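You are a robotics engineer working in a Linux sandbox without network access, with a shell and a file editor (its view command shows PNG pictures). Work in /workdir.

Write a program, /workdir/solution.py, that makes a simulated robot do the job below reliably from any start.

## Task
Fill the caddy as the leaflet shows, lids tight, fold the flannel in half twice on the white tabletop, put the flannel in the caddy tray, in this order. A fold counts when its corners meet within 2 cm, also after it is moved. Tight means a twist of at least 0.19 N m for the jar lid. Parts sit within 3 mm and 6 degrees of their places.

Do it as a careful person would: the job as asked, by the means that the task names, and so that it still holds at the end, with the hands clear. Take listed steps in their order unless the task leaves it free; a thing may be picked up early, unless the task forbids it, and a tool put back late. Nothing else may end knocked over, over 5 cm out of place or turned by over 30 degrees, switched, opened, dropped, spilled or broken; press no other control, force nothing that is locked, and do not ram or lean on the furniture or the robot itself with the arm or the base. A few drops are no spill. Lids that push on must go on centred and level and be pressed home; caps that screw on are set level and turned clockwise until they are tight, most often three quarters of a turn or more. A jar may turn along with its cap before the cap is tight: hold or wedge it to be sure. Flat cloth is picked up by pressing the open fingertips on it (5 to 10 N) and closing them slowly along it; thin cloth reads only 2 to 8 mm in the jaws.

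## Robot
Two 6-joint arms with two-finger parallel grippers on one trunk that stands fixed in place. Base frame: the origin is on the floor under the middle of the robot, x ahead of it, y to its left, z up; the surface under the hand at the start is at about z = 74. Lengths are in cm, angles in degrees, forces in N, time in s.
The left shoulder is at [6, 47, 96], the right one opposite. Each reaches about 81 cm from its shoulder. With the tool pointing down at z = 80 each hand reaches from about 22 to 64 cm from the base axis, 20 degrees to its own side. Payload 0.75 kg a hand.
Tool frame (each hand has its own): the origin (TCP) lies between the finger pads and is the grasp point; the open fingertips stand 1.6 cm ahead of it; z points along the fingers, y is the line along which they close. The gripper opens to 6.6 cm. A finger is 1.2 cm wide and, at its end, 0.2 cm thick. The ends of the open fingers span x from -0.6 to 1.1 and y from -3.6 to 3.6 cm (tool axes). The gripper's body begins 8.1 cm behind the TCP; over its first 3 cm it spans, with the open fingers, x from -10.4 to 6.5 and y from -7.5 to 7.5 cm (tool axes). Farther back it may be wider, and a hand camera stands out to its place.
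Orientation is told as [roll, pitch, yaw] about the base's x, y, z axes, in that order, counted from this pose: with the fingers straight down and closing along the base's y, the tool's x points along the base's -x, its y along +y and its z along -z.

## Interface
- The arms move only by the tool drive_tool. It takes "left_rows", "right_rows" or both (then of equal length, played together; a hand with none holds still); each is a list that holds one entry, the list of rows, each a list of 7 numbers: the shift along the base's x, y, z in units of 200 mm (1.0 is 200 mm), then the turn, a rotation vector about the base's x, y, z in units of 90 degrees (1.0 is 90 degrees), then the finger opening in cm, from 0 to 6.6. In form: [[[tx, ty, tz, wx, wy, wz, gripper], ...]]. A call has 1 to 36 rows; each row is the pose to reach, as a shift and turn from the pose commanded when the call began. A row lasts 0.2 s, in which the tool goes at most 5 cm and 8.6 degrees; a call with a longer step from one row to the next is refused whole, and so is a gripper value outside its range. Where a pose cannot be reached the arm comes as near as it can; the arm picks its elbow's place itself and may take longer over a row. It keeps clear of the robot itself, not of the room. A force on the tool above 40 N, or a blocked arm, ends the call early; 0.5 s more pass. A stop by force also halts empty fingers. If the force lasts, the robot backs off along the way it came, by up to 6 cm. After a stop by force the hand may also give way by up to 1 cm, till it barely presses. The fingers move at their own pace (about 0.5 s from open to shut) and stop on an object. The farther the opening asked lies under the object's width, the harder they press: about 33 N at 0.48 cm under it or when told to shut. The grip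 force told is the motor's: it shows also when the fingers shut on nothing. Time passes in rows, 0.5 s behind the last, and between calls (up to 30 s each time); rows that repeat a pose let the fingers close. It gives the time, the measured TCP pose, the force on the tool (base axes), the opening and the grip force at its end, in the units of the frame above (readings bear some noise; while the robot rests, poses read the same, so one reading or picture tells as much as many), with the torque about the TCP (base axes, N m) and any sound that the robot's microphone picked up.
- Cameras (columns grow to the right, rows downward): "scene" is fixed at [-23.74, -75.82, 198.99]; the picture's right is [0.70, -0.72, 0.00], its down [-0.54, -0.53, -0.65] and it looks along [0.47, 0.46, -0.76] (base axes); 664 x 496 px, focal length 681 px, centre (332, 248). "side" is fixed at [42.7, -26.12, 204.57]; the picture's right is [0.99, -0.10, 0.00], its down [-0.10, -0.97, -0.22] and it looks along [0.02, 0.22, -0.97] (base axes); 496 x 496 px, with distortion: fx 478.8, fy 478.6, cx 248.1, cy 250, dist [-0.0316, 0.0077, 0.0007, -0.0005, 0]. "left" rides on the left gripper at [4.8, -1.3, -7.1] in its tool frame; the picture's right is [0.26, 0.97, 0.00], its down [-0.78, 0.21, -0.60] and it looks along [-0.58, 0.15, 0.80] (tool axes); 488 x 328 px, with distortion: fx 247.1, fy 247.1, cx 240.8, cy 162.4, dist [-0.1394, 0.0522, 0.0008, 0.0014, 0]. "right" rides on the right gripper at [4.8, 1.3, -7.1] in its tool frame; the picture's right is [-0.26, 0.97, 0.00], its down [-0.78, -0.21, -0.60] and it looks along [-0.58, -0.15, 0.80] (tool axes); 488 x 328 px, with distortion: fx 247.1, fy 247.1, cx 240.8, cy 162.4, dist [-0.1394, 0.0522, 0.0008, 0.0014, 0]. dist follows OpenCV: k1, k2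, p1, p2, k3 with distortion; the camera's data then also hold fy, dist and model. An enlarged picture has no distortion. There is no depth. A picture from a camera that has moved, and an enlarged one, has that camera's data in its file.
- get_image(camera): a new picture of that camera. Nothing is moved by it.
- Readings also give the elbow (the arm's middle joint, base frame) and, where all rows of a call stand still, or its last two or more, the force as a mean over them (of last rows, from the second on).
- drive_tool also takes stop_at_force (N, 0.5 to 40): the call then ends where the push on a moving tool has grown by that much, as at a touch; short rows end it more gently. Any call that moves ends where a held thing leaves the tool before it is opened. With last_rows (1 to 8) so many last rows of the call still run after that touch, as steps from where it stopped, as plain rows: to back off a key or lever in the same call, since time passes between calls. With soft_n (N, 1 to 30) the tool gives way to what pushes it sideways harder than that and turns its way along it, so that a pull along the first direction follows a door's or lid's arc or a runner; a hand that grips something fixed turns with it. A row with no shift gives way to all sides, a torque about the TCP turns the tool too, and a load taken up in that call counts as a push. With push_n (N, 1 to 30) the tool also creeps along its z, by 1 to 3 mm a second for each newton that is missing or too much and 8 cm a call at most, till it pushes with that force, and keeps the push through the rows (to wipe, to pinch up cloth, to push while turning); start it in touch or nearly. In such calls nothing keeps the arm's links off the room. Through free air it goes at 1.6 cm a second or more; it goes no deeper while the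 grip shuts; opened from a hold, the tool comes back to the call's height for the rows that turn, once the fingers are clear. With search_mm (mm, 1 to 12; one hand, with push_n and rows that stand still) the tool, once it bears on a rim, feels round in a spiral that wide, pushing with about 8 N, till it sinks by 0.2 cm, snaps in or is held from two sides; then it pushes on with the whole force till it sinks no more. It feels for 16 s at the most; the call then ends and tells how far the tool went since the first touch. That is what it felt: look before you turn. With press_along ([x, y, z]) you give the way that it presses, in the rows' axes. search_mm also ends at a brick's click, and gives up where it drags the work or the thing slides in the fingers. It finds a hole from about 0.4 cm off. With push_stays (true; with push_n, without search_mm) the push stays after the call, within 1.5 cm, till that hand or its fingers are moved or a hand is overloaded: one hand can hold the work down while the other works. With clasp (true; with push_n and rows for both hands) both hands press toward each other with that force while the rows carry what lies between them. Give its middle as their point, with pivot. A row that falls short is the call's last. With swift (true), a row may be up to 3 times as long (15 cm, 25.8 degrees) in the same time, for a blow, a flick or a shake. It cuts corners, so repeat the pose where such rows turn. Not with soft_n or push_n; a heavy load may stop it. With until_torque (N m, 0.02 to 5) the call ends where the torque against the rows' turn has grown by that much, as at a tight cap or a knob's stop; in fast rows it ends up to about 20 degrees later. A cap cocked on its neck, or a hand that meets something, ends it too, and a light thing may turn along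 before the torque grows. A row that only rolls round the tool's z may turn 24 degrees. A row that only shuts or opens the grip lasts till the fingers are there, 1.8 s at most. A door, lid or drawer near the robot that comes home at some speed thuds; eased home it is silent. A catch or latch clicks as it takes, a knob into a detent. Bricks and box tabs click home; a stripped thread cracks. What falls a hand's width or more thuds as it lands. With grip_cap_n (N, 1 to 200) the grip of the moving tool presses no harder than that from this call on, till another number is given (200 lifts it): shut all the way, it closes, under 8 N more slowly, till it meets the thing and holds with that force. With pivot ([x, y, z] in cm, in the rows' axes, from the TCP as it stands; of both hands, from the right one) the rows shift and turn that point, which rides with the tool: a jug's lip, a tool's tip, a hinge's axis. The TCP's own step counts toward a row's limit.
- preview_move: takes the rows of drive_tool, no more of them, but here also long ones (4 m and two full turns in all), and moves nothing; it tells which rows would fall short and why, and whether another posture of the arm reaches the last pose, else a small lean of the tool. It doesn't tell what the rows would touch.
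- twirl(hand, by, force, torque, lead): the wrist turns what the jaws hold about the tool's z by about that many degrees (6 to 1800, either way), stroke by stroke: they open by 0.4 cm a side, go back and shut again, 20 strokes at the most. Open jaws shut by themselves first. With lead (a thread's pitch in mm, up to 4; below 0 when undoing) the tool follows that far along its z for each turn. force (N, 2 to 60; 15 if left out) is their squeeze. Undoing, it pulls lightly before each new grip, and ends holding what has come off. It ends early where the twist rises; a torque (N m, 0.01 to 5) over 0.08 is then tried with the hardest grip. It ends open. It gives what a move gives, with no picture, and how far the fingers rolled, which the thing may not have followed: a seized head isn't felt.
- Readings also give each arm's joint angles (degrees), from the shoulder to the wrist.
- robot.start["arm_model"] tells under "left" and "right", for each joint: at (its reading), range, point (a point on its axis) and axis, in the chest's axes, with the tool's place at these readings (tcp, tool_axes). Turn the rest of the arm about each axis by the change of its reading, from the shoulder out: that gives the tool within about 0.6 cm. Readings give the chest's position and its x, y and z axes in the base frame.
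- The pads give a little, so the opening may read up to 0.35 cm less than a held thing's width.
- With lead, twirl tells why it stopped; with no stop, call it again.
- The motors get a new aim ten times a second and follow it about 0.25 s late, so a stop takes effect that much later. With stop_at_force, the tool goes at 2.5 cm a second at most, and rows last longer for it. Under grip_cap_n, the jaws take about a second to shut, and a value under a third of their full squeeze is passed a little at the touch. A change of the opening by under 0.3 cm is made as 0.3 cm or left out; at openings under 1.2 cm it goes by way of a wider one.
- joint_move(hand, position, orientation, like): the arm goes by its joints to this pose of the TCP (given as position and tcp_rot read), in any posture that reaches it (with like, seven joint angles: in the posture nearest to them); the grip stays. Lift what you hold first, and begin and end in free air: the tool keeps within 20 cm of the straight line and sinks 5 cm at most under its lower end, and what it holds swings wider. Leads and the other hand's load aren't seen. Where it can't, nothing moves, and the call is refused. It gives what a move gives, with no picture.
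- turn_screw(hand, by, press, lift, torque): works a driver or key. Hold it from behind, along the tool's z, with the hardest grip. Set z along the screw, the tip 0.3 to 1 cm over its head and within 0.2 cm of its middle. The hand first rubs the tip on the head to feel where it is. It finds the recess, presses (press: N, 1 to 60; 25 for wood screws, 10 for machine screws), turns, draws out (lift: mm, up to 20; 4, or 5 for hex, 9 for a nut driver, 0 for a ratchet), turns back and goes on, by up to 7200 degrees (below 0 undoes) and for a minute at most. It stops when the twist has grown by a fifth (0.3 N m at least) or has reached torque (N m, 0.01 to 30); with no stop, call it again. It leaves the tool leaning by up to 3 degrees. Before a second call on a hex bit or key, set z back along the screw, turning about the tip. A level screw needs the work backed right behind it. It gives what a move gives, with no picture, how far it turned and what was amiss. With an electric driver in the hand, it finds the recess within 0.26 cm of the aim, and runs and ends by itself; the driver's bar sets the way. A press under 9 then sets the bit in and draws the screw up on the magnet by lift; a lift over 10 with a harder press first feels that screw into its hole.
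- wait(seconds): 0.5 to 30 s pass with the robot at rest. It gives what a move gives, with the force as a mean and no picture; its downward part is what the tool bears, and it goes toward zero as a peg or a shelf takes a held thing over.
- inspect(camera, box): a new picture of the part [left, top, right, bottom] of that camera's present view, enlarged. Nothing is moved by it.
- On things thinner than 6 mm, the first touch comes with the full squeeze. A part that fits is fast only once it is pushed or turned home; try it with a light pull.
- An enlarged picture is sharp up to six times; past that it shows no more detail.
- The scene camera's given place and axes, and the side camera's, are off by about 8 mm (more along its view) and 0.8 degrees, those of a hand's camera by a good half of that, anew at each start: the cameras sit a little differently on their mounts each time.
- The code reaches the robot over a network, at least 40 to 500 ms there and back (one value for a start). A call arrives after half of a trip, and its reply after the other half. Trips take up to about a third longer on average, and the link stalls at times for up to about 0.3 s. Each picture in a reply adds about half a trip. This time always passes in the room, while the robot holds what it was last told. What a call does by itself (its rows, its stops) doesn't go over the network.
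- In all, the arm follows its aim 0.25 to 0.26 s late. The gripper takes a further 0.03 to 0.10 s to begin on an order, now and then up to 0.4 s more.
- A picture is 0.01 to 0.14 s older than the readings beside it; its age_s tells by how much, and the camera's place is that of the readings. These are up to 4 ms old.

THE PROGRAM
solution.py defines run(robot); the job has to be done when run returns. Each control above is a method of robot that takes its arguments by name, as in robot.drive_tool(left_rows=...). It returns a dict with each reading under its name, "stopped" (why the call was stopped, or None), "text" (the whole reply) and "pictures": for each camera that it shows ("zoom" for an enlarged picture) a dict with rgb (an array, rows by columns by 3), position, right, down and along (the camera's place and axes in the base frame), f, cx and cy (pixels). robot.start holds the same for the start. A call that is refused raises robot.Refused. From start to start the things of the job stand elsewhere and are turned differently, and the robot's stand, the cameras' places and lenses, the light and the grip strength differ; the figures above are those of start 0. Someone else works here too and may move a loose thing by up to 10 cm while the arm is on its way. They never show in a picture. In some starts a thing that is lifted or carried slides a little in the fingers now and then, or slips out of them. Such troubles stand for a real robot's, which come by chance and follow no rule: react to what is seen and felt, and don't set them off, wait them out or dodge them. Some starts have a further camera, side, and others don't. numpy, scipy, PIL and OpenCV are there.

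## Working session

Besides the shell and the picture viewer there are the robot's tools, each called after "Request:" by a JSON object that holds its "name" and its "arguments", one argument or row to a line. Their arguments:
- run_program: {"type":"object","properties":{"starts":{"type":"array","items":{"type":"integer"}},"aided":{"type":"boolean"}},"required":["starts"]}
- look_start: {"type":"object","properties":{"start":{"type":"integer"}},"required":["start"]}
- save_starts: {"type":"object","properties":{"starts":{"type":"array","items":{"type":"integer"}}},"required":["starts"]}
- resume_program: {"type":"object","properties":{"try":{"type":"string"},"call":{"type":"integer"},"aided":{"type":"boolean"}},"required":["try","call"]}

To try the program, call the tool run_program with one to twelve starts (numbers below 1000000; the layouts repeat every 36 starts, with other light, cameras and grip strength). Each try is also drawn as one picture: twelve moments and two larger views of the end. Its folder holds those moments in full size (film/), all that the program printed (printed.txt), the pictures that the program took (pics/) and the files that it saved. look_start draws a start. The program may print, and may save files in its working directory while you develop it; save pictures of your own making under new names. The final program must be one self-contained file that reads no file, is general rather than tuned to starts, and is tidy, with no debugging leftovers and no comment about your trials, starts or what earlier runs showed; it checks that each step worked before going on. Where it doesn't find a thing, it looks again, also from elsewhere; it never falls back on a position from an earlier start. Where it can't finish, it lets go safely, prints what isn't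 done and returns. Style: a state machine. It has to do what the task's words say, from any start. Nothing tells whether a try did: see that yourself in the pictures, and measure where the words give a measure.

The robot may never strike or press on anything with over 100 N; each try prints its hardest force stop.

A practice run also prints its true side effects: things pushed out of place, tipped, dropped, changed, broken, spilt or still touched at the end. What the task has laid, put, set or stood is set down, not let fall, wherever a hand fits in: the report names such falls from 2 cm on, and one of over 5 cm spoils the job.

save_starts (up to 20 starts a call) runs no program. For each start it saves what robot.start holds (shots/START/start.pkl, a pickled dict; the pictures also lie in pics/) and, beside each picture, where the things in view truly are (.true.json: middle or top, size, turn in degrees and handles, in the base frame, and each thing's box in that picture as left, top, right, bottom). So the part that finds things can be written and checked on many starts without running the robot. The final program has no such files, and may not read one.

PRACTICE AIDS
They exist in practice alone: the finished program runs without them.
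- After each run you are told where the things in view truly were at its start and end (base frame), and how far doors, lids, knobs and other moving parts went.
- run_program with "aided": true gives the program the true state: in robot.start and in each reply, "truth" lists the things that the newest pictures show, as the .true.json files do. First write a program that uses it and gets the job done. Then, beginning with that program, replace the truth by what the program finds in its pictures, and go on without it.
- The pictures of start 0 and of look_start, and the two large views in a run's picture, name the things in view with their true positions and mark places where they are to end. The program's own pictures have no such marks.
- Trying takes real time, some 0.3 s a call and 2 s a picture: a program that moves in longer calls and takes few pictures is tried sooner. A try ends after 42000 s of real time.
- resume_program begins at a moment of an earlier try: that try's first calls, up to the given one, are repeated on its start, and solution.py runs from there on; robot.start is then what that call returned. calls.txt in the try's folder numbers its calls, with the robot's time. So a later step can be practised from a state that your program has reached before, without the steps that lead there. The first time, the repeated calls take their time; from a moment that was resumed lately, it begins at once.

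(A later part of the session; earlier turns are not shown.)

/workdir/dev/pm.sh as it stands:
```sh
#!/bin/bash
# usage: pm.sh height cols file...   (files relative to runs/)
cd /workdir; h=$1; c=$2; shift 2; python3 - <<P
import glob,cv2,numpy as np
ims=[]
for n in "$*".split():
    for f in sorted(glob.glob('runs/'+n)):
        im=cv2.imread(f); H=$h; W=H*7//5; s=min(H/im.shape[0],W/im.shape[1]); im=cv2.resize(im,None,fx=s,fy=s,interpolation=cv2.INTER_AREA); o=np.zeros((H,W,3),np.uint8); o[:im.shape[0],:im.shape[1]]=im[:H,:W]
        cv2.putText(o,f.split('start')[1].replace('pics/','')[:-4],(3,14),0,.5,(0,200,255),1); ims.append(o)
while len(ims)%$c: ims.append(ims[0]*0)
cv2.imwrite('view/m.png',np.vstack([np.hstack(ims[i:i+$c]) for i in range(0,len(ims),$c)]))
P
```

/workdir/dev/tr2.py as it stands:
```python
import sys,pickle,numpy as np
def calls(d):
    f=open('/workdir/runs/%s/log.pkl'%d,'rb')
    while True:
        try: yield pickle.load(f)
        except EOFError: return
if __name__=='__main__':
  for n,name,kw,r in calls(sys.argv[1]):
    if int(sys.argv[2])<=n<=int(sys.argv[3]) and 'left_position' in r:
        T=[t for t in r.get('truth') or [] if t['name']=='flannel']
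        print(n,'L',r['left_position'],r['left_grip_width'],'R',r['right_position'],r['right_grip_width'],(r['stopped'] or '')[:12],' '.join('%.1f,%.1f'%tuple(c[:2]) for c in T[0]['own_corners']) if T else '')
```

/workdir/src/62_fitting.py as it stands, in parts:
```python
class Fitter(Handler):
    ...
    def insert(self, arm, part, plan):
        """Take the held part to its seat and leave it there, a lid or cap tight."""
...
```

```bash
cd /workdir && for d in runs/12[57]_* runs/141_*; do grep -A1 "^enter jar" $d/debug.txt | grep ^down | sed "s/^/${d#runs/} /" ; done | cut -c1-80 | paste - -; python3 - <<'E'
import sys; sys.path.insert(0,'dev')
from tr2 import calls
import numpy as np
np.set_printoptions(precision=2,suppress=True,linewidth=200)
for run,ns in (('141_start3615',(88,89)),('141_start3618',(91,92))):
  for n,name,kw,r in calls(run):
    if n in ns: print(n,(np.array(kw['right_rows'][0])*[20,20,20,90,90,90,1])[[0,-1]].round(2).tolist(),r['t'],r['right_grasp_force'],r.get('sound'),r['text'][:100].replace('\n','|'))
E
ls runs/141_start3621/*pick_lid.jpg;  dev/pm.sh 300 4 141_start3621/$(cd runs/141_start3621; ls *pick_lid.jpg | head -1) 141_start3615/$(cd runs/141_start3615; ls *trouble_.jpg | sed -n 2p) 141_start3618/$(cd runs/141_start3618; ls *trouble_.jpg | sed -n 2p)
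```

```text
125_start3604 down 0.37 [0.11 0.09 0.37] [ 0.  -0.7 20.8]	125_start3605 down 0.08 [0.04 0.05 0.08] [ 1.   1.8 14. ]
125_start3611 down 0.27 [0.12 0.09 0.27] [-3.1 -4.2 18.9]	125_start3612 down 0.06 [ 0.04 -0.02  0.06] [-2.9 -0.4 22.1]
125_start3613 down 0.08 [ 0.13 -0.03  0.08] [-3.1 -1.5  8.7]	127_start3605 down 0.23 -0.2 [ 0.02 -0.08  0.03] [-0.9 -0.8 13.8]
127_start3613 down 0.41 -0.2 [-0.08 -0.02  0.21] [-9.4 -2.3 18.8]	127_start3614 down 0.43 -0.2 [0.04 0.09 0.23] [-3.7 -4.  15.7]
127_start3617 down 0.23 -0.2 [0.07 0.08 0.03] [ 2.   1.1 12.4]	127_start3624 down 0.34 -0.2 [0.04 0.1  0.14] [ 0.2  0.8 14.5]
127_start3628 down 0.4 -0.2 [0.08 0.13 0.2 ] [-5.2 -4.  12.1]	127_start3633 down 0.53 -0.2 [ 0.1  -0.04  0.33] [ 0.3  0.9 16.5]
141_start3605 down 0.26 -0.2 [ 0.01 -0.04  0.06] [-1.2 -2.2 12.5]	141_start3615 down 0.45 -0.2 [0.05 0.02 0.25] [-6.6 -1.2 18.4]
141_start3616 down 0.47 -0.2 [ 0.12 -0.04  0.27] [ 0.  -0.4 18.9]	141_start3618 down 0.36 -0.2 [0.09 0.06 0.16] [-5.8 -4.  20.6]
141_start3619 down 0.61 -0.2 [0.04 0.02 0.41] [-16.1  -5.2  18.2]	141_start3620 down 0.2 -0.2 [ 0.02  0.03 -0.  ] [-2.2 -2.2 25. ]
141_start3621 down 0.25 -0.2 [-0.    0.04  0.05] [ 0.2  0.  18.1]	141_start3622 down 0.38 -0.2 [ 0.01 -0.07  0.18] [-3.9 -3.2 12.7]
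141_start3623 down 0.28 -0.2 [0.05 0.03 0.08] [-1.7 -1.6 14.6]	141_start3625 down 0.17 -0.2 [ 0.07  0.03 -0.03] [ 1.2  0.7 16.6]
88 [[-0.05, -0.06, -0.73, -0.12, 0.28, 0.02, 0.0], [-0.13, -0.08, -1.82, -0.11, 0.37, 0.02, 0.0]] 134.3 31.0 None t: 134.3|left_position: [30.7, 41.55, 102.28]|left_tcp_rot: [0.1, -2.7, -12.4]|left_contact_force: [
89 [[0.2, 0.06, 0.72, 0.16, -0.51, -0.0, 5.3], [0.2, 0.06, 0.72, 0.16, -0.51, -0.0, 6.4]] 135.1 0.1 None t: 135.1|left_position: [30.7, 41.55, 102.28]|left_tcp_rot: [0.1, -2.7, -12.4]|left_contact_force: [
91 [[-0.03, -0.0, -0.56, -0.15, 0.02, 0.06, 0.0], [-0.09, -0.08, -1.67, -0.17, 0.2, -0.02, 0.0]] 174.8 32.0 None t: 174.8|left_position: [30.44, 42.36, 102.32]|left_tcp_rot: [2.5, -1.5, -14.0]|left_contact_force: 
92 [[0.18, 0.12, 0.48, 0.39, -0.6, 0.19, 5.3], [0.18, 0.12, 0.48, 0.39, -0.6, 0.19, 6.4]] 175.8 0.5 None t: 175.8|left_position: [30.48, 42.38, 102.36]|left_tcp_rot: [2.6, -1.5, -14.0]|left_contact_force: 
runs/141_start3621/018_pick_lid.jpg
runs/141_start3621/022_pick_lid.jpg
runs/141_start3621/025_pick_lid.jpg
```

View /workdir/view/m.png

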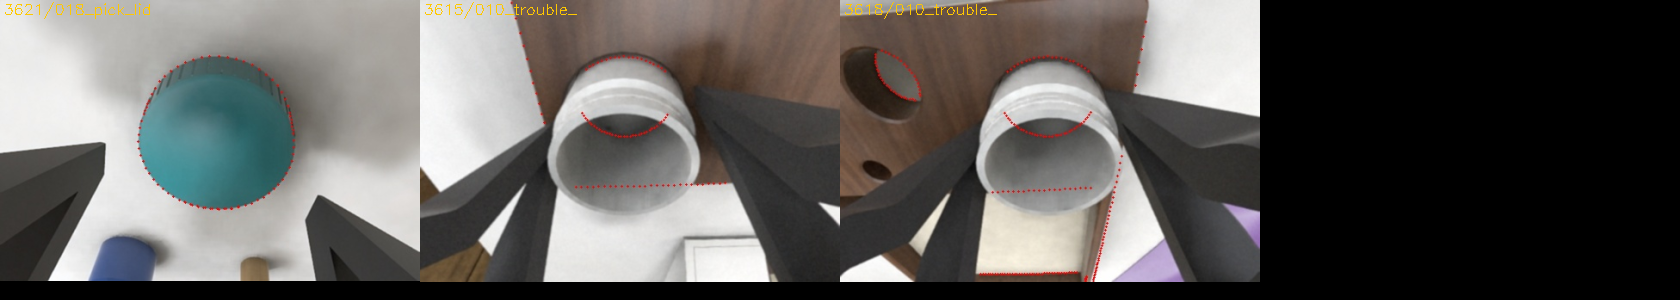

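```bash
cd /workdir && for s in 3605 3620 3625; do echo == $s; sed -n '/^SEEN/,$p' runs/141_start$s/debug.txt | grep -E "^SEEN|DOWN|PINCH|SLID|SCOOP|DRAG" | head -15 | sed -E 's/ +/ /g' | cut -c1-150; done; dev/pm.sh 300 4 141_start3605/grip.jpg 141_start3605/$(cd runs/141_start3605; ls *trouble_.jpg | sed -n 4p) 141_start3605/$(cd runs/141_start3605; ls *trouble_.jpg | sed -n 5p) 141_start3622/scoop.jpg 141_start3620/{back,end}.jpg 141_start3625/{back,end}.jpg
```

```text
== 3605
SEEN 429 0 [43.5 9.4 5.6] [27.9 29.7 28.5 29.8] [1. 0.9 1. 1. ] true 
DRAG [43.46 9.41 5.61] [42. 11. 0.] [(0, 0, 1.0), (0, 0, 0.65)]
SEEN 444 0 [42.1 11.3 0.6] [29.8 29.5 29.7 29.7] [1. 1. 0.8 1. ] true 
DOWN left [0.5 0. 0.5 0.38] [0.32 0.03 0.13 0.15]
DOWN right [0.44 0.31 0.5 0.69] [0.57 0.49 0.2 0.24]
PINCH1 0.19 0.23
SEEN 463 1 [36.2 11.1 -0.2] [30. 14.9 29.6 14.8] [1. 0.7 0.9 1. ] true gaps [0.3 0.4]
DRAG [36.2 11.1 -0.16] [ 48.8 5. -90. ] [(25, 0, 1.0), (25, 0, 1.0)]
SEEN 478 1 [ 48. 4.8 -89.9] [27.9 14.9 28.1 14.8] [0.9 1. 0.8 0.8] true gaps [0.3 0.6]
DOWN left [0.75 0.69 0.5 1. ] [0.1 0.08 0.2 0.66]
F2SLID left [ 6.2 -3.5 -8.2] [-0.24 0.08 -0.2 ]
SCOOP left 0.18 0.0
SEEN 499 1 [ 47.6 4.2 -85. ] [30. 14.7 28.2 15.1] [1. 1. 0.9 1. ] true gaps [0.3 0.5]
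DRAG [ 47.64 4.24 -85. ] [ 48.8 5. -90. ] [(25, 0, 1.0), (0, 0, 1.0)]
SEEN 514 1 [ 48. 4.6 -88.1] [28.1 14.8 27.7 15. ] [0.9 1. 0.9 0.9] true gaps [0.2 0.5]
== 3620
SEEN 397 0 [44.7 8.4 2.8] [27.7 29.4 28.1 29.7] [1. 1. 1. 1.] true 
DRAG [44.73 8.44 2.77] [42. 1. -0.] [(0, 0, 1.0), (0, 0, 1.0)]
SEEN 411 0 [41.9 1.9 1.5] [29.5 29.4 29.3 29.3] [1. 1. 1. 1.] true 
DOWN left [0.56 0.5 0.56 0.38] [0.32 0.41 0.35 0.34]
DOWN right [0.5 0.31 0.5 0.69] [0.56 0.44 1.17 0.34]
PINCH1 0.23 0.19
SEEN 431 1 [35.5 2.4 0.7] [29.4 14.5 30.4 14.2] [1. 0.8 0.9 0.9] true gaps [1.1 1.5]
DRAG [35.45 2.44 0.72] [ 48.8 0. -90. ] [(25, 10, 1.0), (0, 0, 1.0)]
SEEN 444 1 [ 47.8 -0.1 -90. ] [28.9 14.7 29.8 14.1] [1. 1. 1. 0.9] true gaps [1. 1.1]
DOWN left [1. 0.56 0.5 0.81] [0.51 0.05 0.19 0.09]
F2SLID left [-5.3 8.5 8.1] [-0.46 -0.49 0.03]
SCOOP left 0.1 0.22
 | grip 0.22 Q 0.0 -0.7 | ramp 0.22 Q -0.0 0.2SLID right [ 2.4 10.4 -7.4] [-0.16 -0.2 -0.13]
SCOOP right 0.51 0.21
 | clamp 0.21 Q-tip -2.7 -3.1 1.2 d 0.8 -0.4 -0.1 | back E 51.6 -3.4DOWN right [0.12 0. 0.38 0.94] [0.63 3.68 2.84 3.07]
== 3625
SEEN 407 0 [43. 4.3 6. ] [27.9 29.5 28.2 29.7] [1. 1. 1. 1.] true 
DRAG [43.01 4.28 6. ] [42. 1. 0.] [(0, 0, 1.0), (0, 0, 1.0)]
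SEEN 420 0 [41.8 1.7 2. ] [29.7 29.3 29.5 29.2] [1. 1. 1. 1.] true 
DOWN left [0.62 0.44 0.56 0.44] [0.16 0.23 0.19 0.15]
DOWN right [0.44 0.38 0.5 0.25] [0.11 0.56 0.35 0.33]
PINCH1 0.23 0.23
SEEN 440 1 [36.2 1.7 0.2] [29.8 14.5 29.7 14.6] [1. 0.8 0.9 1. ] true gaps [0.4 1. ]
DRAG [36.21 1.74 0.17] [ 48.8 0. -90. ] [(50, 10, 1.0), (0, 0, 1.0)]
SEEN 455 1 [ 48.9 0.2 -86. ] [29.1 14.9 31.5 14.5] [0.9 1. 0.9 0.9] true gaps [1. 1.1]
DRAG [ 48.9 0.2 -85.99] [ 48.8 0. -90. ] [(25, 10, 1.0), (0, 0, 1.0)]
SEEN 470 1 [ 49. 0. -88.4] [29.3 14.8 31.4 14.5] [0.9 1. 0.9 0.9] true gaps [0.9 1.1]
DOWN left [0.81 0.69 0.75 0.12] [3.4 0.09 0.12 3.21]
F2SLID left [ 1.9 -0.8 -3.1] [-0.19 0.19 -0.19]
SCOOP left 0.16 0.21
 | grip 0.21 Q -0.1 -1.9 | ramp 0.21 Q -0.5 -0.6SLID right [ 3.5 10.6 -7.7] [ 0.07 -0.22 0.06]
```

View /workdir/view/m.png

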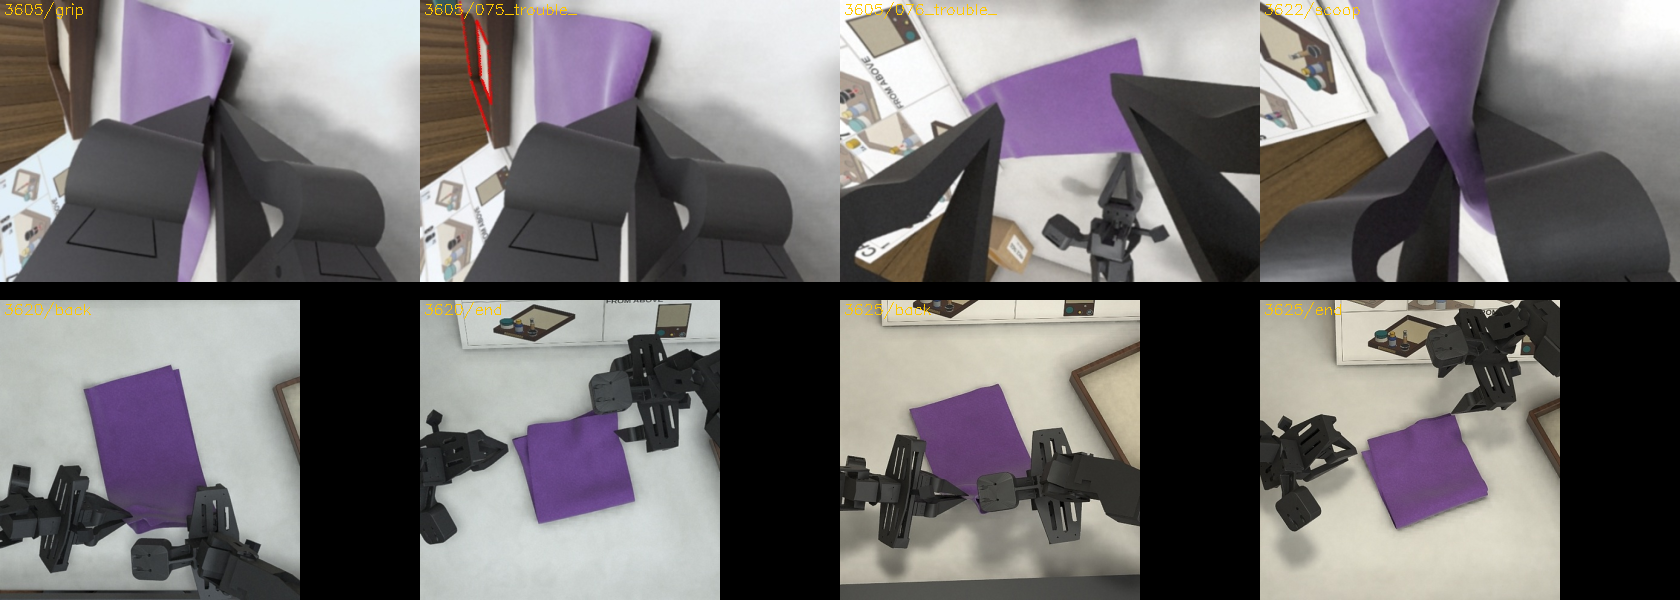

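```bash
cd /workdir && wc -l src/*.py && cat src/00_head.py src/10_geometry.py src/15_kinematics.py
```

```text
    16 src/00_head.py
    92 src/10_geometry.py
    48 src/15_kinematics.py
   245 src/20_arm.py
   225 src/30_view.py
   114 src/35_caddy.py
   123 src/37_parts.py
   121 src/40_eyes.py
   134 src/50_bench.py
   114 src/55_scout.py
   172 src/60_handling.py
   126 src/62_fitting.py
    95 src/70_outline.py
   251 src/72_touch.py
   181 src/75_folding.py
   118 src/77_stowing.py
   187 src/90_job.py
  2362 total
"""Fill the care caddy, fold the flannel twice and lay it in the caddy's tray."""

import itertools
import math
from collections import namedtuple

import cv2
import numpy as np
from scipy.optimize import least_squares
from scipy.spatial.transform import Rotation

TABLE_Z = 74.0


class Trouble(Exception):
    """A step did not work."""
# ---------------------------------------------------------------- geometry

UP = np.array([0.0, 0.0, 1.0])
HAND_DOWN = np.diag([-1.0, 1.0, -1.0])


def frame(rotation=None, origin=(0.0, 0.0, 0.0)):
    pose = np.eye(4)
    pose[:3, 3] = origin
    if rotation is not None:
        pose[:3, :3] = rotation
    return pose


def turn(vector):
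    """Rotation matrix of a rotation vector in radians."""
    return cv2.Rodrigues(np.asarray(vector, float))[0]


def turn_of(rotation):
    return Rotation.from_matrix(rotation).as_rotvec()


def rot_x(angle):
    c, s = math.cos(angle), math.sin(angle)
    return np.array([[1, 0, 0], [0, c, -s], [0, s, c]])


def rot_y(angle):
    c, s = math.cos(angle), math.sin(angle)
    return np.array([[c, 0, s], [0, 1, 0], [-s, 0, c]])


def rot_z(angle):
    c, s = math.cos(angle), math.sin(angle)
    return np.array([[c, -s, 0], [s, c, 0], [0, 0, 1]])


def nudge(step):
    """Pose made of a shift (cm) and a rotation vector (degrees)."""
    return frame(turn(np.radians(step[3:6])), step[:3])


def shifted(pose, by):
    return frame(pose[:3, :3], pose[:3, 3] + by)


def inverse(pose):
    return frame(pose[:3, :3].T, -pose[:3, :3].T @ pose[:3, 3])


def carry(pose, points):
    return np.asarray(points, float) @ pose[:3, :3].T + pose[:3, 3]


def length(vector):
    return np.linalg.norm(vector, axis=-1)


def unit(vector):
    return vector / np.maximum(length(vector), 1e-9)[..., None]


def heading(vector):
    return math.atan2(vector[1], vector[0])


def toward(angle):
    return np.array([math.cos(angle), math.sin(angle), 0.0])


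def at_height(point, z):
    return np.array([point[0], point[1], z], float)


def wrap(angle):
    return (angle + math.pi) % (2 * math.pi) - math.pi


def angle_between(a, b):
    return math.degrees(math.acos(np.clip(np.dot(unit(a), unit(b)), -1, 1)))


def swing(a, b):
    """Rotation vector of the shortest turn from direction a to direction b."""
    return unit(np.cross(a, b)) * math.radians(angle_between(a, b))


def hand_rotation(yaw, lean=0.0, lean_heading=None):
    """Fingers down, turned by yaw, then tipped by lean toward lean_heading."""
    way = toward(yaw if lean_heading is None else lean_heading)
    return turn(np.cross(way, UP) * lean) @ rot_z(yaw) @ HAND_DOWN
class Kinematics:
    """A six-joint arm: waist, shoulder, elbow and a roll-pitch-roll wrist."""

    FLANGE = np.array([[0.0, 0.0, 1.0], [0.0, 1.0, 0.0], [-1.0, 0.0, 0.0]])

    def __init__(self, model, chest):
        points = np.array(model["point"])
        self.shoulder = points[1] + chest
        upper = points[3] - points[1]
        self.upper = length(upper)
        self.bend = math.atan2(length(upper[:2]), upper[2]) - math.radians(model["at"][1])
        self.fore = length(points[5] - points[3])
        self.hand = length(np.array(model["tcp"]) - points[5])
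        limits = np.radians(np.delete(model["range"], 2, axis=0))
        self.low, self.high = limits[:, 0], limits[:, 1]

    def chain(self, q):
        """The tool's pose, the joints' axes and a point on each axis."""
        waist = rot_z(q[0])
        elbow = self.shoulder + waist @ rot_y(q[1] + self.bend)[:, 2] * self.upper
        forearm = waist @ rot_y(q[1] + q[2] - math.pi / 2)
        wrist = elbow + forearm[:, 0] * self.fore
        hand = forearm @ rot_x(q[3]) @ rot_y(q[4])
        pose = frame(hand @ rot_x(q[5]) @ self.FLANGE, wrist + hand[:, 0] * self.hand)
        axes = np.array([UP, waist[:, 1], waist[:, 1], forearm[:, 0], hand[:, 1], hand[:, 0]])
        return pose, axes, np.array([self.shoulder, self.shoulder, elbow, wrist, wrist, wrist])

    def forward(self, q):
        return self.chain(q)[0]

    def backward(self, pose):
        """Elbow-up joint angles; a pose out of reach gives a stretched arm."""
        wrist = pose[:3, 3] - pose[:3, 2] * self.hand - self.shoulder
        span = min(length(wrist), self.upper + self.fore - 1e-6)
        rise = math.atan2(length(wrist[:2]), wrist[2])
        a, b = self.upper, self.fore
        at_shoulder = math.acos(np.clip((a * a + span * span - b * b) / (2 * a * span), -1, 1))
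        at_elbow = math.acos(np.clip((span * span - a * a - b * b) / (2 * a * b), -1, 1))
        q = [heading(wrist), rise - at_shoulder - self.bend, at_elbow + self.bend]
        w = (rot_z(q[0]) @ rot_y(q[1] + q[2] - math.pi / 2)).T @ pose[:3, :3] @ self.FLANGE.T
        return np.array(q + [math.atan2(w[1, 0], -w[2, 0]), math.acos(np.clip(w[0, 0], -1, 1)),
                             math.atan2(w[0, 1], w[0, 2])])

    def torques(self, q, force, point=None):
        """Joint torques (N m) from a force (N) at a point of the hand."""
        pose, axes, pivots = self.chain(q)
        point = pose[:3, 3] if point is None else point
        return (axes * np.cross((point - pivots) / 100, force)).sum(1)
```

```bash
cd /workdir && cat src/20_arm.py src/60_handling.py
```

```text
TIP = np.array([0.0, 0.0, 1.6])


class Arm:
    """One arm: where it truly is, and which commands take it to a pose.

    The joints read off by constant angles (zero) and the camera sits a little
    off its given place (mount); both are found by calibration. Each joint also
    rests beside its command, by its sag under gravity and by its friction.
    """

    OPEN = 6.6
    SAG = np.radians([0.0, 0.14, 0.11, 0.42, 0.40, 0.0])
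    FRICTION = np.radians([0.14, 0.19, 0.10, 0.15, 0.18, 0.16])
    GIVE = np.radians([0.14, 0.14, 0.11, 0.42, 0.40, 0.40])
    LOAD_FRICTION = np.radians([0.0, 0.08, 0.08, 0.0, 0.0, 0.0])

    def __init__(self, side, start):
        self.side = side
        self.kin = Kinematics(start["arm_model"][side], np.array(start["chest position"]))
        self.read(start)
        self.zero = np.zeros(6)
        self.given_mount = inverse(self.kin.forward(self.q)) @ given_pose(start["pictures"][side])
        self.mount = self.given_mount
        self.lag = self.slack(self.q)[0]
        self.grip = self.OPEN

    def read(self, reply):
        side = self.side
        turned = Rotation.from_euler("xyz", reply[side + "_tcp_rot"], degrees=True).as_matrix()
        self.q = self.kin.backward(frame(turned @ HAND_DOWN, reply[side + "_position"]))
        self.width = reply[side + "_grip_width"]
        self.force = np.array(reply.get(side + "_mean force") or reply[side + "_contact_force"])
        self.moment = np.array(reply[side + "_moment"])

    @property
    def pose(self):
        return self.pose_at(self.q)

    @property
    def place(self):
        return self.pose[:3, 3]

    @property
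    def tip(self):
        """The point between the fingertips."""
        return carry(self.pose, TIP)

    @property
    def lowest(self):
        """The height of the fingertips' lowest corner."""
        corners = [TIP + (x, side * (self.width / 2 + 0.1), 0) for x in (-0.6, 0.6) for side in (-1, 1)]
        return carry(self.pose, corners)[:, 2].min()

    def pose_at(self, q):
        return self.kin.forward(q + self.zero)

    def joints_for(self, pose):
        return self.kin.backward(pose) - self.zero

    def reaches(self, pose, elbow=32.0, twist=80.0):
        """Whether the pose is in reach, clear of joint limits and of a stretched elbow."""
        q = self.joints_for(pose)
        margin = np.radians([5, 3, 3, 175 - twist, 4, 6])
        return bool(np.all(q > self.kin.low + margin) and np.all(q < self.kin.high - margin)
                    and math.radians(elbow) < q[2] < math.radians(152) and q[4] > 0.25)

    def drawn_in(self, pose):
        """The pose, moved toward the shoulder as far as it takes to come within reach."""
        way = -toward(self.bearing(pose[:3, 3]))
        options = [shifted(pose, step * way) for step in np.arange(0.0, 10.0, 0.5)]
        return next((option for option in options if self.joints_for(option)[2] > math.radians(24)), pose)

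    def bearing(self, point):
        return heading(point - self.kin.shoulder)

    def slack(self, q):
        """Middle and half width of the band in which a command moves no joint."""
        pose, axes, pivots = self.kin.chain(q)
        weights = ((7.8, (pivots[1] + pivots[2]) / 2, 2), (7.8, (pivots[2] + pivots[3]) / 2, 3),
                   (8.8, pivots[4] + 9.0 * pose[:3, 2] - 1.5 * pose[:3, 0], 6))
        load = np.zeros(6)
        for weight, point, joints in weights:
            load[:joints] += (axes * np.cross((point - pivots) / 100, -weight * UP)).sum(1)[:joints]
        return -self.SAG * load, self.FRICTION + self.LOAD_FRICTION * np.abs(load)

    def line(self, goal, pace, start=None, least=2):
        """Joint angles, one set a row, along a straight line with a soft start and end."""
        q0 = self.q if start is None else start
        q1, begin = self.joints_for(goal), self.pose_at(q0)
        shift = goal[:3, 3] - begin[:3, 3]
        tip = swing(begin[:3, 2], goal[:3, 2])
        turning = math.degrees(length(tip) + abs(q1[5] - q0[5]) / 2)
        count = max(least, math.ceil(1.3 * max(length(shift) / pace, turning / min(7.0, 3 * pace))))
        steps = np.minimum(np.minimum(np.arange(1, count + 1), np.arange(count, 0, -1)),
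                           max(1.0, count / 4))
        path = []
        for part in np.cumsum(steps) / steps.sum():
            pose = frame(turn(tip * part) @ begin[:3, :3], begin[:3, 3] + shift * part)
            path.append(np.append(self.joints_for(pose)[:5], q0[5] + (q1[5] - q0[5]) * part))
        return path

    def route(self, goals, pace):
        path = []
        for goal in goals:
            path += self.line(goal, pace, path[-1] if path else None)
        return path

    def commands(self, path):
        """Joint commands that make the joints follow the path despite sag and friction."""
        middle, half = self.slack(self.q)
        side = np.clip((self.lag - middle) / half, -1, 1)
        result, before = [], self.q
        for q in path:
            side = np.clip(side + (q - before) / math.radians(0.04), -1, 1)
            middle, half = self.slack(q)
            result.append(q + middle + half * side)
            before = q
        return result

    def pressing(self, command, force):
        """The command, moved on so far that the fingertips bear down with that force."""
        return command + self.GIVE * self.kin.torques(command, -force * UP, carry(self.kin.forward(command), TIP))

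    def relax(self, gain):
        """In free air the lag lies within the slack: draw the estimate toward it."""
        middle, half = self.slack(self.q)
        self.lag += gain * (np.clip(self.lag, middle - half, middle + half) - self.lag)


class Rig:
    """Both arms, and the calls that move them."""

    def __init__(self, robot):
        self.robot = robot
        self.left = Arm("left", robot.start)
        self.right = Arm("right", robot.start)
        self.arms = (self.left, self.right)

    def other(self, arm):
        return self.right if arm is self.left else self.left

    def call(self, name, **arguments):
        aims = [arm.q + arm.lag for arm in self.arms]
        reply = getattr(self.robot, name)(**arguments)
        for arm, aim in zip(self.arms, aims):
            arm.read(reply)
            arm.lag = aim - arm.q
        return reply

    def play(self, commands, grips=None, **options):
        """Send joint commands ({arm: one a row}); returns why the arms stopped early, or None."""
        arms = list(commands)
        count = max(len(commands[arm]) for arm in arms)
        tracks = {}
        for arm in arms:
            grip = np.atleast_1d((grips or {}).get(arm, arm.grip))
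            tracks[arm] = np.array([np.append(commands[arm][min(k, len(commands[arm]) - 1)],
                                              grip[min(k, len(grip) - 1)]) for k in range(count)])
        tracks = self.subdivide(tracks)
        while len(tracks[arms[0]]):
            rows = {arm: self.rows(arm, tracks[arm][:36]) for arm in arms}
            count = min(len(some) for some in rows.values())
            reply = self.call("drive_tool", **{arm.side + "_rows": [rows[arm][:count]] for arm in arms},
                              **options)
            for arm in arms:
                arm.grip = float(tracks[arm][count - 1, 6])
                arm.lag = tracks[arm][count - 1, :6] - arm.q
                tracks[arm] = tracks[arm][count:]
            if reply["stopped"]:
                for arm in arms:
                    arm.lag = np.zeros(6)
                return reply["stopped"]
            if "out of reach" in reply["text"]:
                for arm in arms:
                    arm.lag = arm.slack(arm.q)[0]
                return "a hand is out of reach"
        return None

    @staticmethod
    def subdivide(tracks):
        """Put in rows wherever a step would be longer than the robot takes."""
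        last = {arm: np.append(arm.q + arm.lag, tracks[arm][0, 6]) for arm in tracks}
        result = {arm: [] for arm in tracks}
        for rows in zip(*tracks.values()):
            need = 1
            for arm, row in zip(tracks, rows):
                step = inverse(arm.kin.forward(last[arm])) @ arm.kin.forward(row)
                need = max(need, math.ceil(length(step[:3, 3]) / 4.6),
                           math.ceil(math.degrees(length(turn_of(step[:3, :3]))) / 8.0))
            for arm, row in zip(tracks, rows):
                result[arm] += list(np.linspace(last[arm], row, need + 1)[1:])
                last[arm] = row
        return {arm: np.array(rows) for arm, rows in result.items()}

    @staticmethod
    def rows(arm, track):
        """The track's first rows, as far as they stay within a half turn."""
        base, rows = arm.kin.forward(arm.q + arm.lag), []
        for row in track:
            pose = arm.kin.forward(row)
            turned = np.degrees(turn_of(pose[:3, :3] @ base[:3, :3].T))
            if length(turned) > 170:
                break
            rows.append([float(v) for v in (*(pose[:3, 3] - base[:3, 3]) / 20, *turned / 90,
                                            np.clip(row[6], 0, Arm.OPEN))])
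        return rows

    def follow(self, paths, grips=None, touching=False, **options):
        """Run joint paths ({arm: path}); a stop is a trouble."""
        stop = self.play({arm: arm.commands(path) for arm, path in paths.items()}, grips, **options)
        if stop:
            raise Trouble(stop)
        if not touching:
            for arm in paths:
                arm.relax(0.6)

    def move(self, arm, *goals, pace=3.5, grip=None, touching=False):
        self.follow({arm: arm.route(goals, pace)}, None if grip is None else {arm: grip}, touching)

    def move_all(self, goals, pace=3.5, grip=None, touching=False):
        """Move the hands at once, each to its goal ({arm: pose})."""
        self.follow({arm: arm.line(goal, pace) for arm, goal in goals.items()},
                    None if grip is None else dict.fromkeys(goals, grip), touching)

    def settle(self, arm, goal, tip=0.0, within=0.05, tries=6):
        """Correct the hand until the point that far ahead of the TCP is on its goal."""
        for attempt in range(tries + 1):
            miss = carry(goal, tip * UP) - carry(arm.pose, tip * UP)
            if (length(miss[:2]) < within and abs(miss[2]) < 3 * within) or attempt == tries:
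                return length(miss[:2])
            self.follow({arm: arm.line(goal, 1.0, least=3)})

    def press(self, arm, goal, force, pace=0.6):
        """Move to the goal and bear down there; returns how far the hand stays above it."""
        commands = arm.commands(arm.line(goal, pace, least=3))
        forces = np.linspace(0, force, 2 + math.ceil(force / 4))[1:]
        stop = self.play({arm: commands + [arm.pressing(commands[-1], f) for f in forces]})
        if stop:
            raise Trouble(stop)
        return arm.place[2] - goal[2, 3]

    def set_grip(self, arm, width, rows=2, **options):
        widths = np.linspace(arm.grip, width, rows + 1)[1:] if rows > 2 else width
        return self.play({arm: [arm.q + arm.lag] * rows}, {arm: widths}, **options)
# ---------------------------------------------------------------- handling the parts

PAD = np.array([0.0, 0.0, 0.9])
Plan = namedtuple("Plan", "score lean pick_yaw place_yaw")

# What a part is set into or onto, and the height of that rim above the part's seat.
HOSTS = {SIEVE: (JAR, 5.2), LID: (JAR, 1.1), CAP: (BOTTLE, 1.3)}


def grasp_pose(part, foot, yaw, lean):
    """The hand's pose for holding an upright part; lean tips the hand about its closing axis."""
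    rotation = hand_rotation(yaw, lean)
    return frame(rotation, foot + (part.hold + 0.7 + 0.5 * math.sin(abs(lean))) * UP - rotation @ PAD)


def opening_for(part, room):
    return min(Arm.OPEN, part.width + 2 * room)


class Handler:
    """Picks parts up and sets them down on the table."""

    def __init__(self, rig, eyes, bench, scout):
        self.rig, self.eyes, self.bench, self.scout = rig, eyes, bench, scout
        self.held = None
        self.way_back = None
        self.on_top = None
        self.failed_picks = []

    def best_yaw(self, arm, part, foot, lean, obstacles):
        """The score and yaw of the hand's freest approach to a part that stands there."""
        options = [(-9.0, 0.0)]
        for turned in np.radians(np.arange(-150, 151, 15)):
            yaw = arm.bearing(foot) + turned
            pose = grasp_pose(part, foot, yaw, lean)
            if arm.reaches(pose, 28) and arm.reaches(shifted(pose, 11 * UP), 15):
                gap = min(hand_gap(carry(inverse(pose), obstacles), opening_for(part, 0.8)),
                          self.bench.room_gap(pose), 1.8)
                failures = sum(tried[:2] == (arm, part) and length(tried[2] - foot) < 2 and abs(tried[3] - yaw) < 0.6
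                               for tried in self.failed_picks)
                options.append((gap - 0.15 * abs(turned) - 1.5 * abs(lean) - 0.6 * failures, yaw))
        return max(options)

    def around_seat(self, part):
        return self.bench.obstacles([part, SIEVE, *HOSTS.get(part, ())[:1]], False)

    def plan(self, arm, part, source, target=None):
        """The best way for a hand to take the part from source to a spot on the table or to its seat."""
        around = self.bench.obstacles([part])
        there = around if target is not None else self.around_seat(part)
        plans = []
        for lean in np.radians([0] if part in (SIEVE, LID) and target is None else [0, 12, -12, 24]):
            scores, yaws = zip(self.best_yaw(arm, part, source, lean, around),
                               self.best_yaw(arm, part, self.bench.seat(part) if target is None else target, lean, there))
            plans.append(Plan(min(scores), lean, *yaws))
            if min(scores) > 1.2:
                break
        return max(plans)

    def staging(self, part):
        """A spot where the left hand can leave the part for the right one, and the left hand's plan."""
        options = []
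        for spot in self.bench.free_spots(part)[:60:3]:
            plan = self.plan(self.rig.left, part, self.bench.loose[part], spot)
            options.append((min(plan.score, self.plan(self.rig.right, part, spot).score), -len(options), spot, plan))
            if options[-1][0] > 0.9:
                break
        if not options or max(options)[0] < -0.3:
            raise Trouble(f"no way to hand the {part.name} over")
        return max(options)[2:]

    def grip(self, arm, part, plan):
        """Close the fingers on the part, after a close look has shown where exactly it stands."""
        rig, foot = self.rig, self.bench.loose[part]
        above = (part.top - part.hold + 2.0) * UP
        self.failed_picks.append((arm, part, foot, plan.pick_yaw))
        self.scout.park(rig.other(arm))
        self.scout.travel(arm, shifted(grasp_pose(part, foot, plan.pick_yaw, plan.lean), above), grip=Arm.OPEN)
        view = self.eyes.look(arm.side, foot + part.top / 2 * UP, part.radius + part.top / 4 + 1.5)
        fit = fit_standing(view, part, foot, 1.2, 0.4)
        dbg('pick', arm.side, part.name, np.array(plan), 'fit', fit.pose[:3, 3] - foot, fit.support, fit.count)  #dbg
        show('pick', view, part, fit.pose)  #dbg
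        if not convinces(fit, part, True):
            raise Trouble(f"the {part.name} is not where it was")
        foot = fit.pose[:3, 3]
        self.bench.put(part, foot)
        goal = grasp_pose(part, foot, plan.pick_yaw, plan.lean)
        rig.move(arm, shifted(goal, above - 0.8 * UP), pace=1.0, grip=opening_for(part, 0.8))
        rig.move(arm, shifted(goal, 0.5 * UP), pace=1.3)
        miss = rig.settle(arm, goal, PAD[2], 0.1, 3)
        rig.set_grip(arm, part.width - 0.3, 4)
        rig.set_grip(arm, 0.0)
        dbg('gripped', arm.width, miss, arm.place - goal[:3, 3])  #dbg
        if abs(arm.width - part.width + 0.15) > 0.45:
            raise Trouble(f"the {part.name} is not in the jaws")
        self.held = inverse(arm.pose) @ frame(None, foot)
        self.held[1, 3] = 0.0
        self.way_back = (arm, part, foot, plan._replace(place_yaw=plan.pick_yaw))
        del self.bench.loose[part]

    def lift(self, arm, part):
        self.rig.move(arm, shifted(arm.pose, 2.5 * UP), pace=1.2)
        self.check_hold(arm, part, self.eyes.look(arm.side))
        self.failed_picks.pop()

    def check_hold(self, arm, part, view):
        """Measure how the part sits in the fingers; it may have slid since the last look."""
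        if arm.width < 0.3:
            raise Trouble(f"the {part.name} slipped out of the fingers")
        pad = arm.pose @ frame(None, PAD)

        def refit(pose, reaches):
            return fit_model([view], part.edges, lambda v: pad @ nudge([*v, 0.0]) @ inverse(pad) @ pose,
                             [0.2, 0.08, 0.3, 0.7, 2.0], reaches)

        before = arm.pose @ self.held
        fit = refit(before, (14, 9, 6, 4, 3, 2))
        dbg('hold', part.name, arm.width, fit.values, fit.spread, fit.support, fit.count)  #dbg
        if fit.support < 0.75:
            slid = max((fit_model([view], part.edges, lambda v, s=slide: before @ frame(None, v - s * UP),
                                  [0.04, 0.04, 0.2], (6, 4, 2)) for slide in np.arange(0, 2.5, 0.4)), key=merit)
            if before[2, 3] - slid.pose[2, 3] > 0.35:
                dbg('SLID', part.name, before[2, 3] - slid.pose[2, 3], merit(fit), merit(slid), merit(refit(slid.pose, (9, 6, 4, 3, 2))))  #dbg
                fit = max(fit, refit(slid.pose, (9, 6, 4, 3, 2)), key=merit)
        show('hold', view, part, fit.pose)  #dbg
        if fit.support > 0.4 and fit.count > 12:
            self.held = inverse(arm.pose) @ fit.pose
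        elif abs(arm.width - part.width + 0.15) > 0.45:
            raise Trouble(f"the {part.name} has shifted in the fingers")

    def look_past(self, arm, part):
        """A picture in which the held part is measured and then ruled out."""
        view = self.eyes.look(arm.side)
        self.check_hold(arm, part, view)
        view.hide(carry(arm.pose @ self.held, part.outline), 3)
        return view

    def hand_for(self, foot, plan):
        """The hand's pose that stands the held part upright on that point."""
        rotation = hand_rotation(plan.place_yaw, plan.lean)
        tilt = swing(rotation @ self.held[:3, 2], UP)
        if length(tilt) > math.radians(1.5):
            rotation = turn(tilt) @ rotation
        return frame(rotation, foot - rotation @ self.held[:3, 3])

    def bring(self, arm, foot, plan):
        """Carry the held part, clear of all others, until its foot is at that point."""
        goal = self.hand_for(foot, plan)
        self.scout.travel(arm, goal, goal[2, 3] - foot[2] + TABLE_Z + 12.0, pace=3.0)

    def let_go(self, arm, part, room):
        """Open the fingers a little and draw them straight up, off the part."""
        opening = opening_for(part, room)
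        self.rig.follow({arm: [arm.q] * 4}, {arm: np.linspace(min(part.width + 0.1, opening), opening, 3)})
        self.held = None
        self.rig.move(arm, shifted(arm.pose, (part.top - part.hold + 2.5) * UP), pace=1.3)

    def set_down(self, arm, part, spot, plan):
        self.bring(arm, spot + 2.0 * UP, plan)
        self.check_hold(arm, part, self.eyes.look(arm.side))
        goal = self.hand_for(spot, plan)
        self.rig.move(arm, shifted(goal, 0.6 * UP), pace=0.8)
        above = self.rig.press(arm, shifted(goal, -0.2 * UP), 3.0, 0.3)
        dbg('set_down', above - 0.2, arm.force)  #dbg
        self.bench.put(part, carry(arm.pose, self.held[:3, 3]))
        self.let_go(arm, part, 0.8)

    def put_back(self):
        """Stand a part that is still in the fingers where it was taken from."""
        if self.held is not None and self.way_back[0].width > 0.3:
            self.set_down(*self.way_back)
        self.held = None
```

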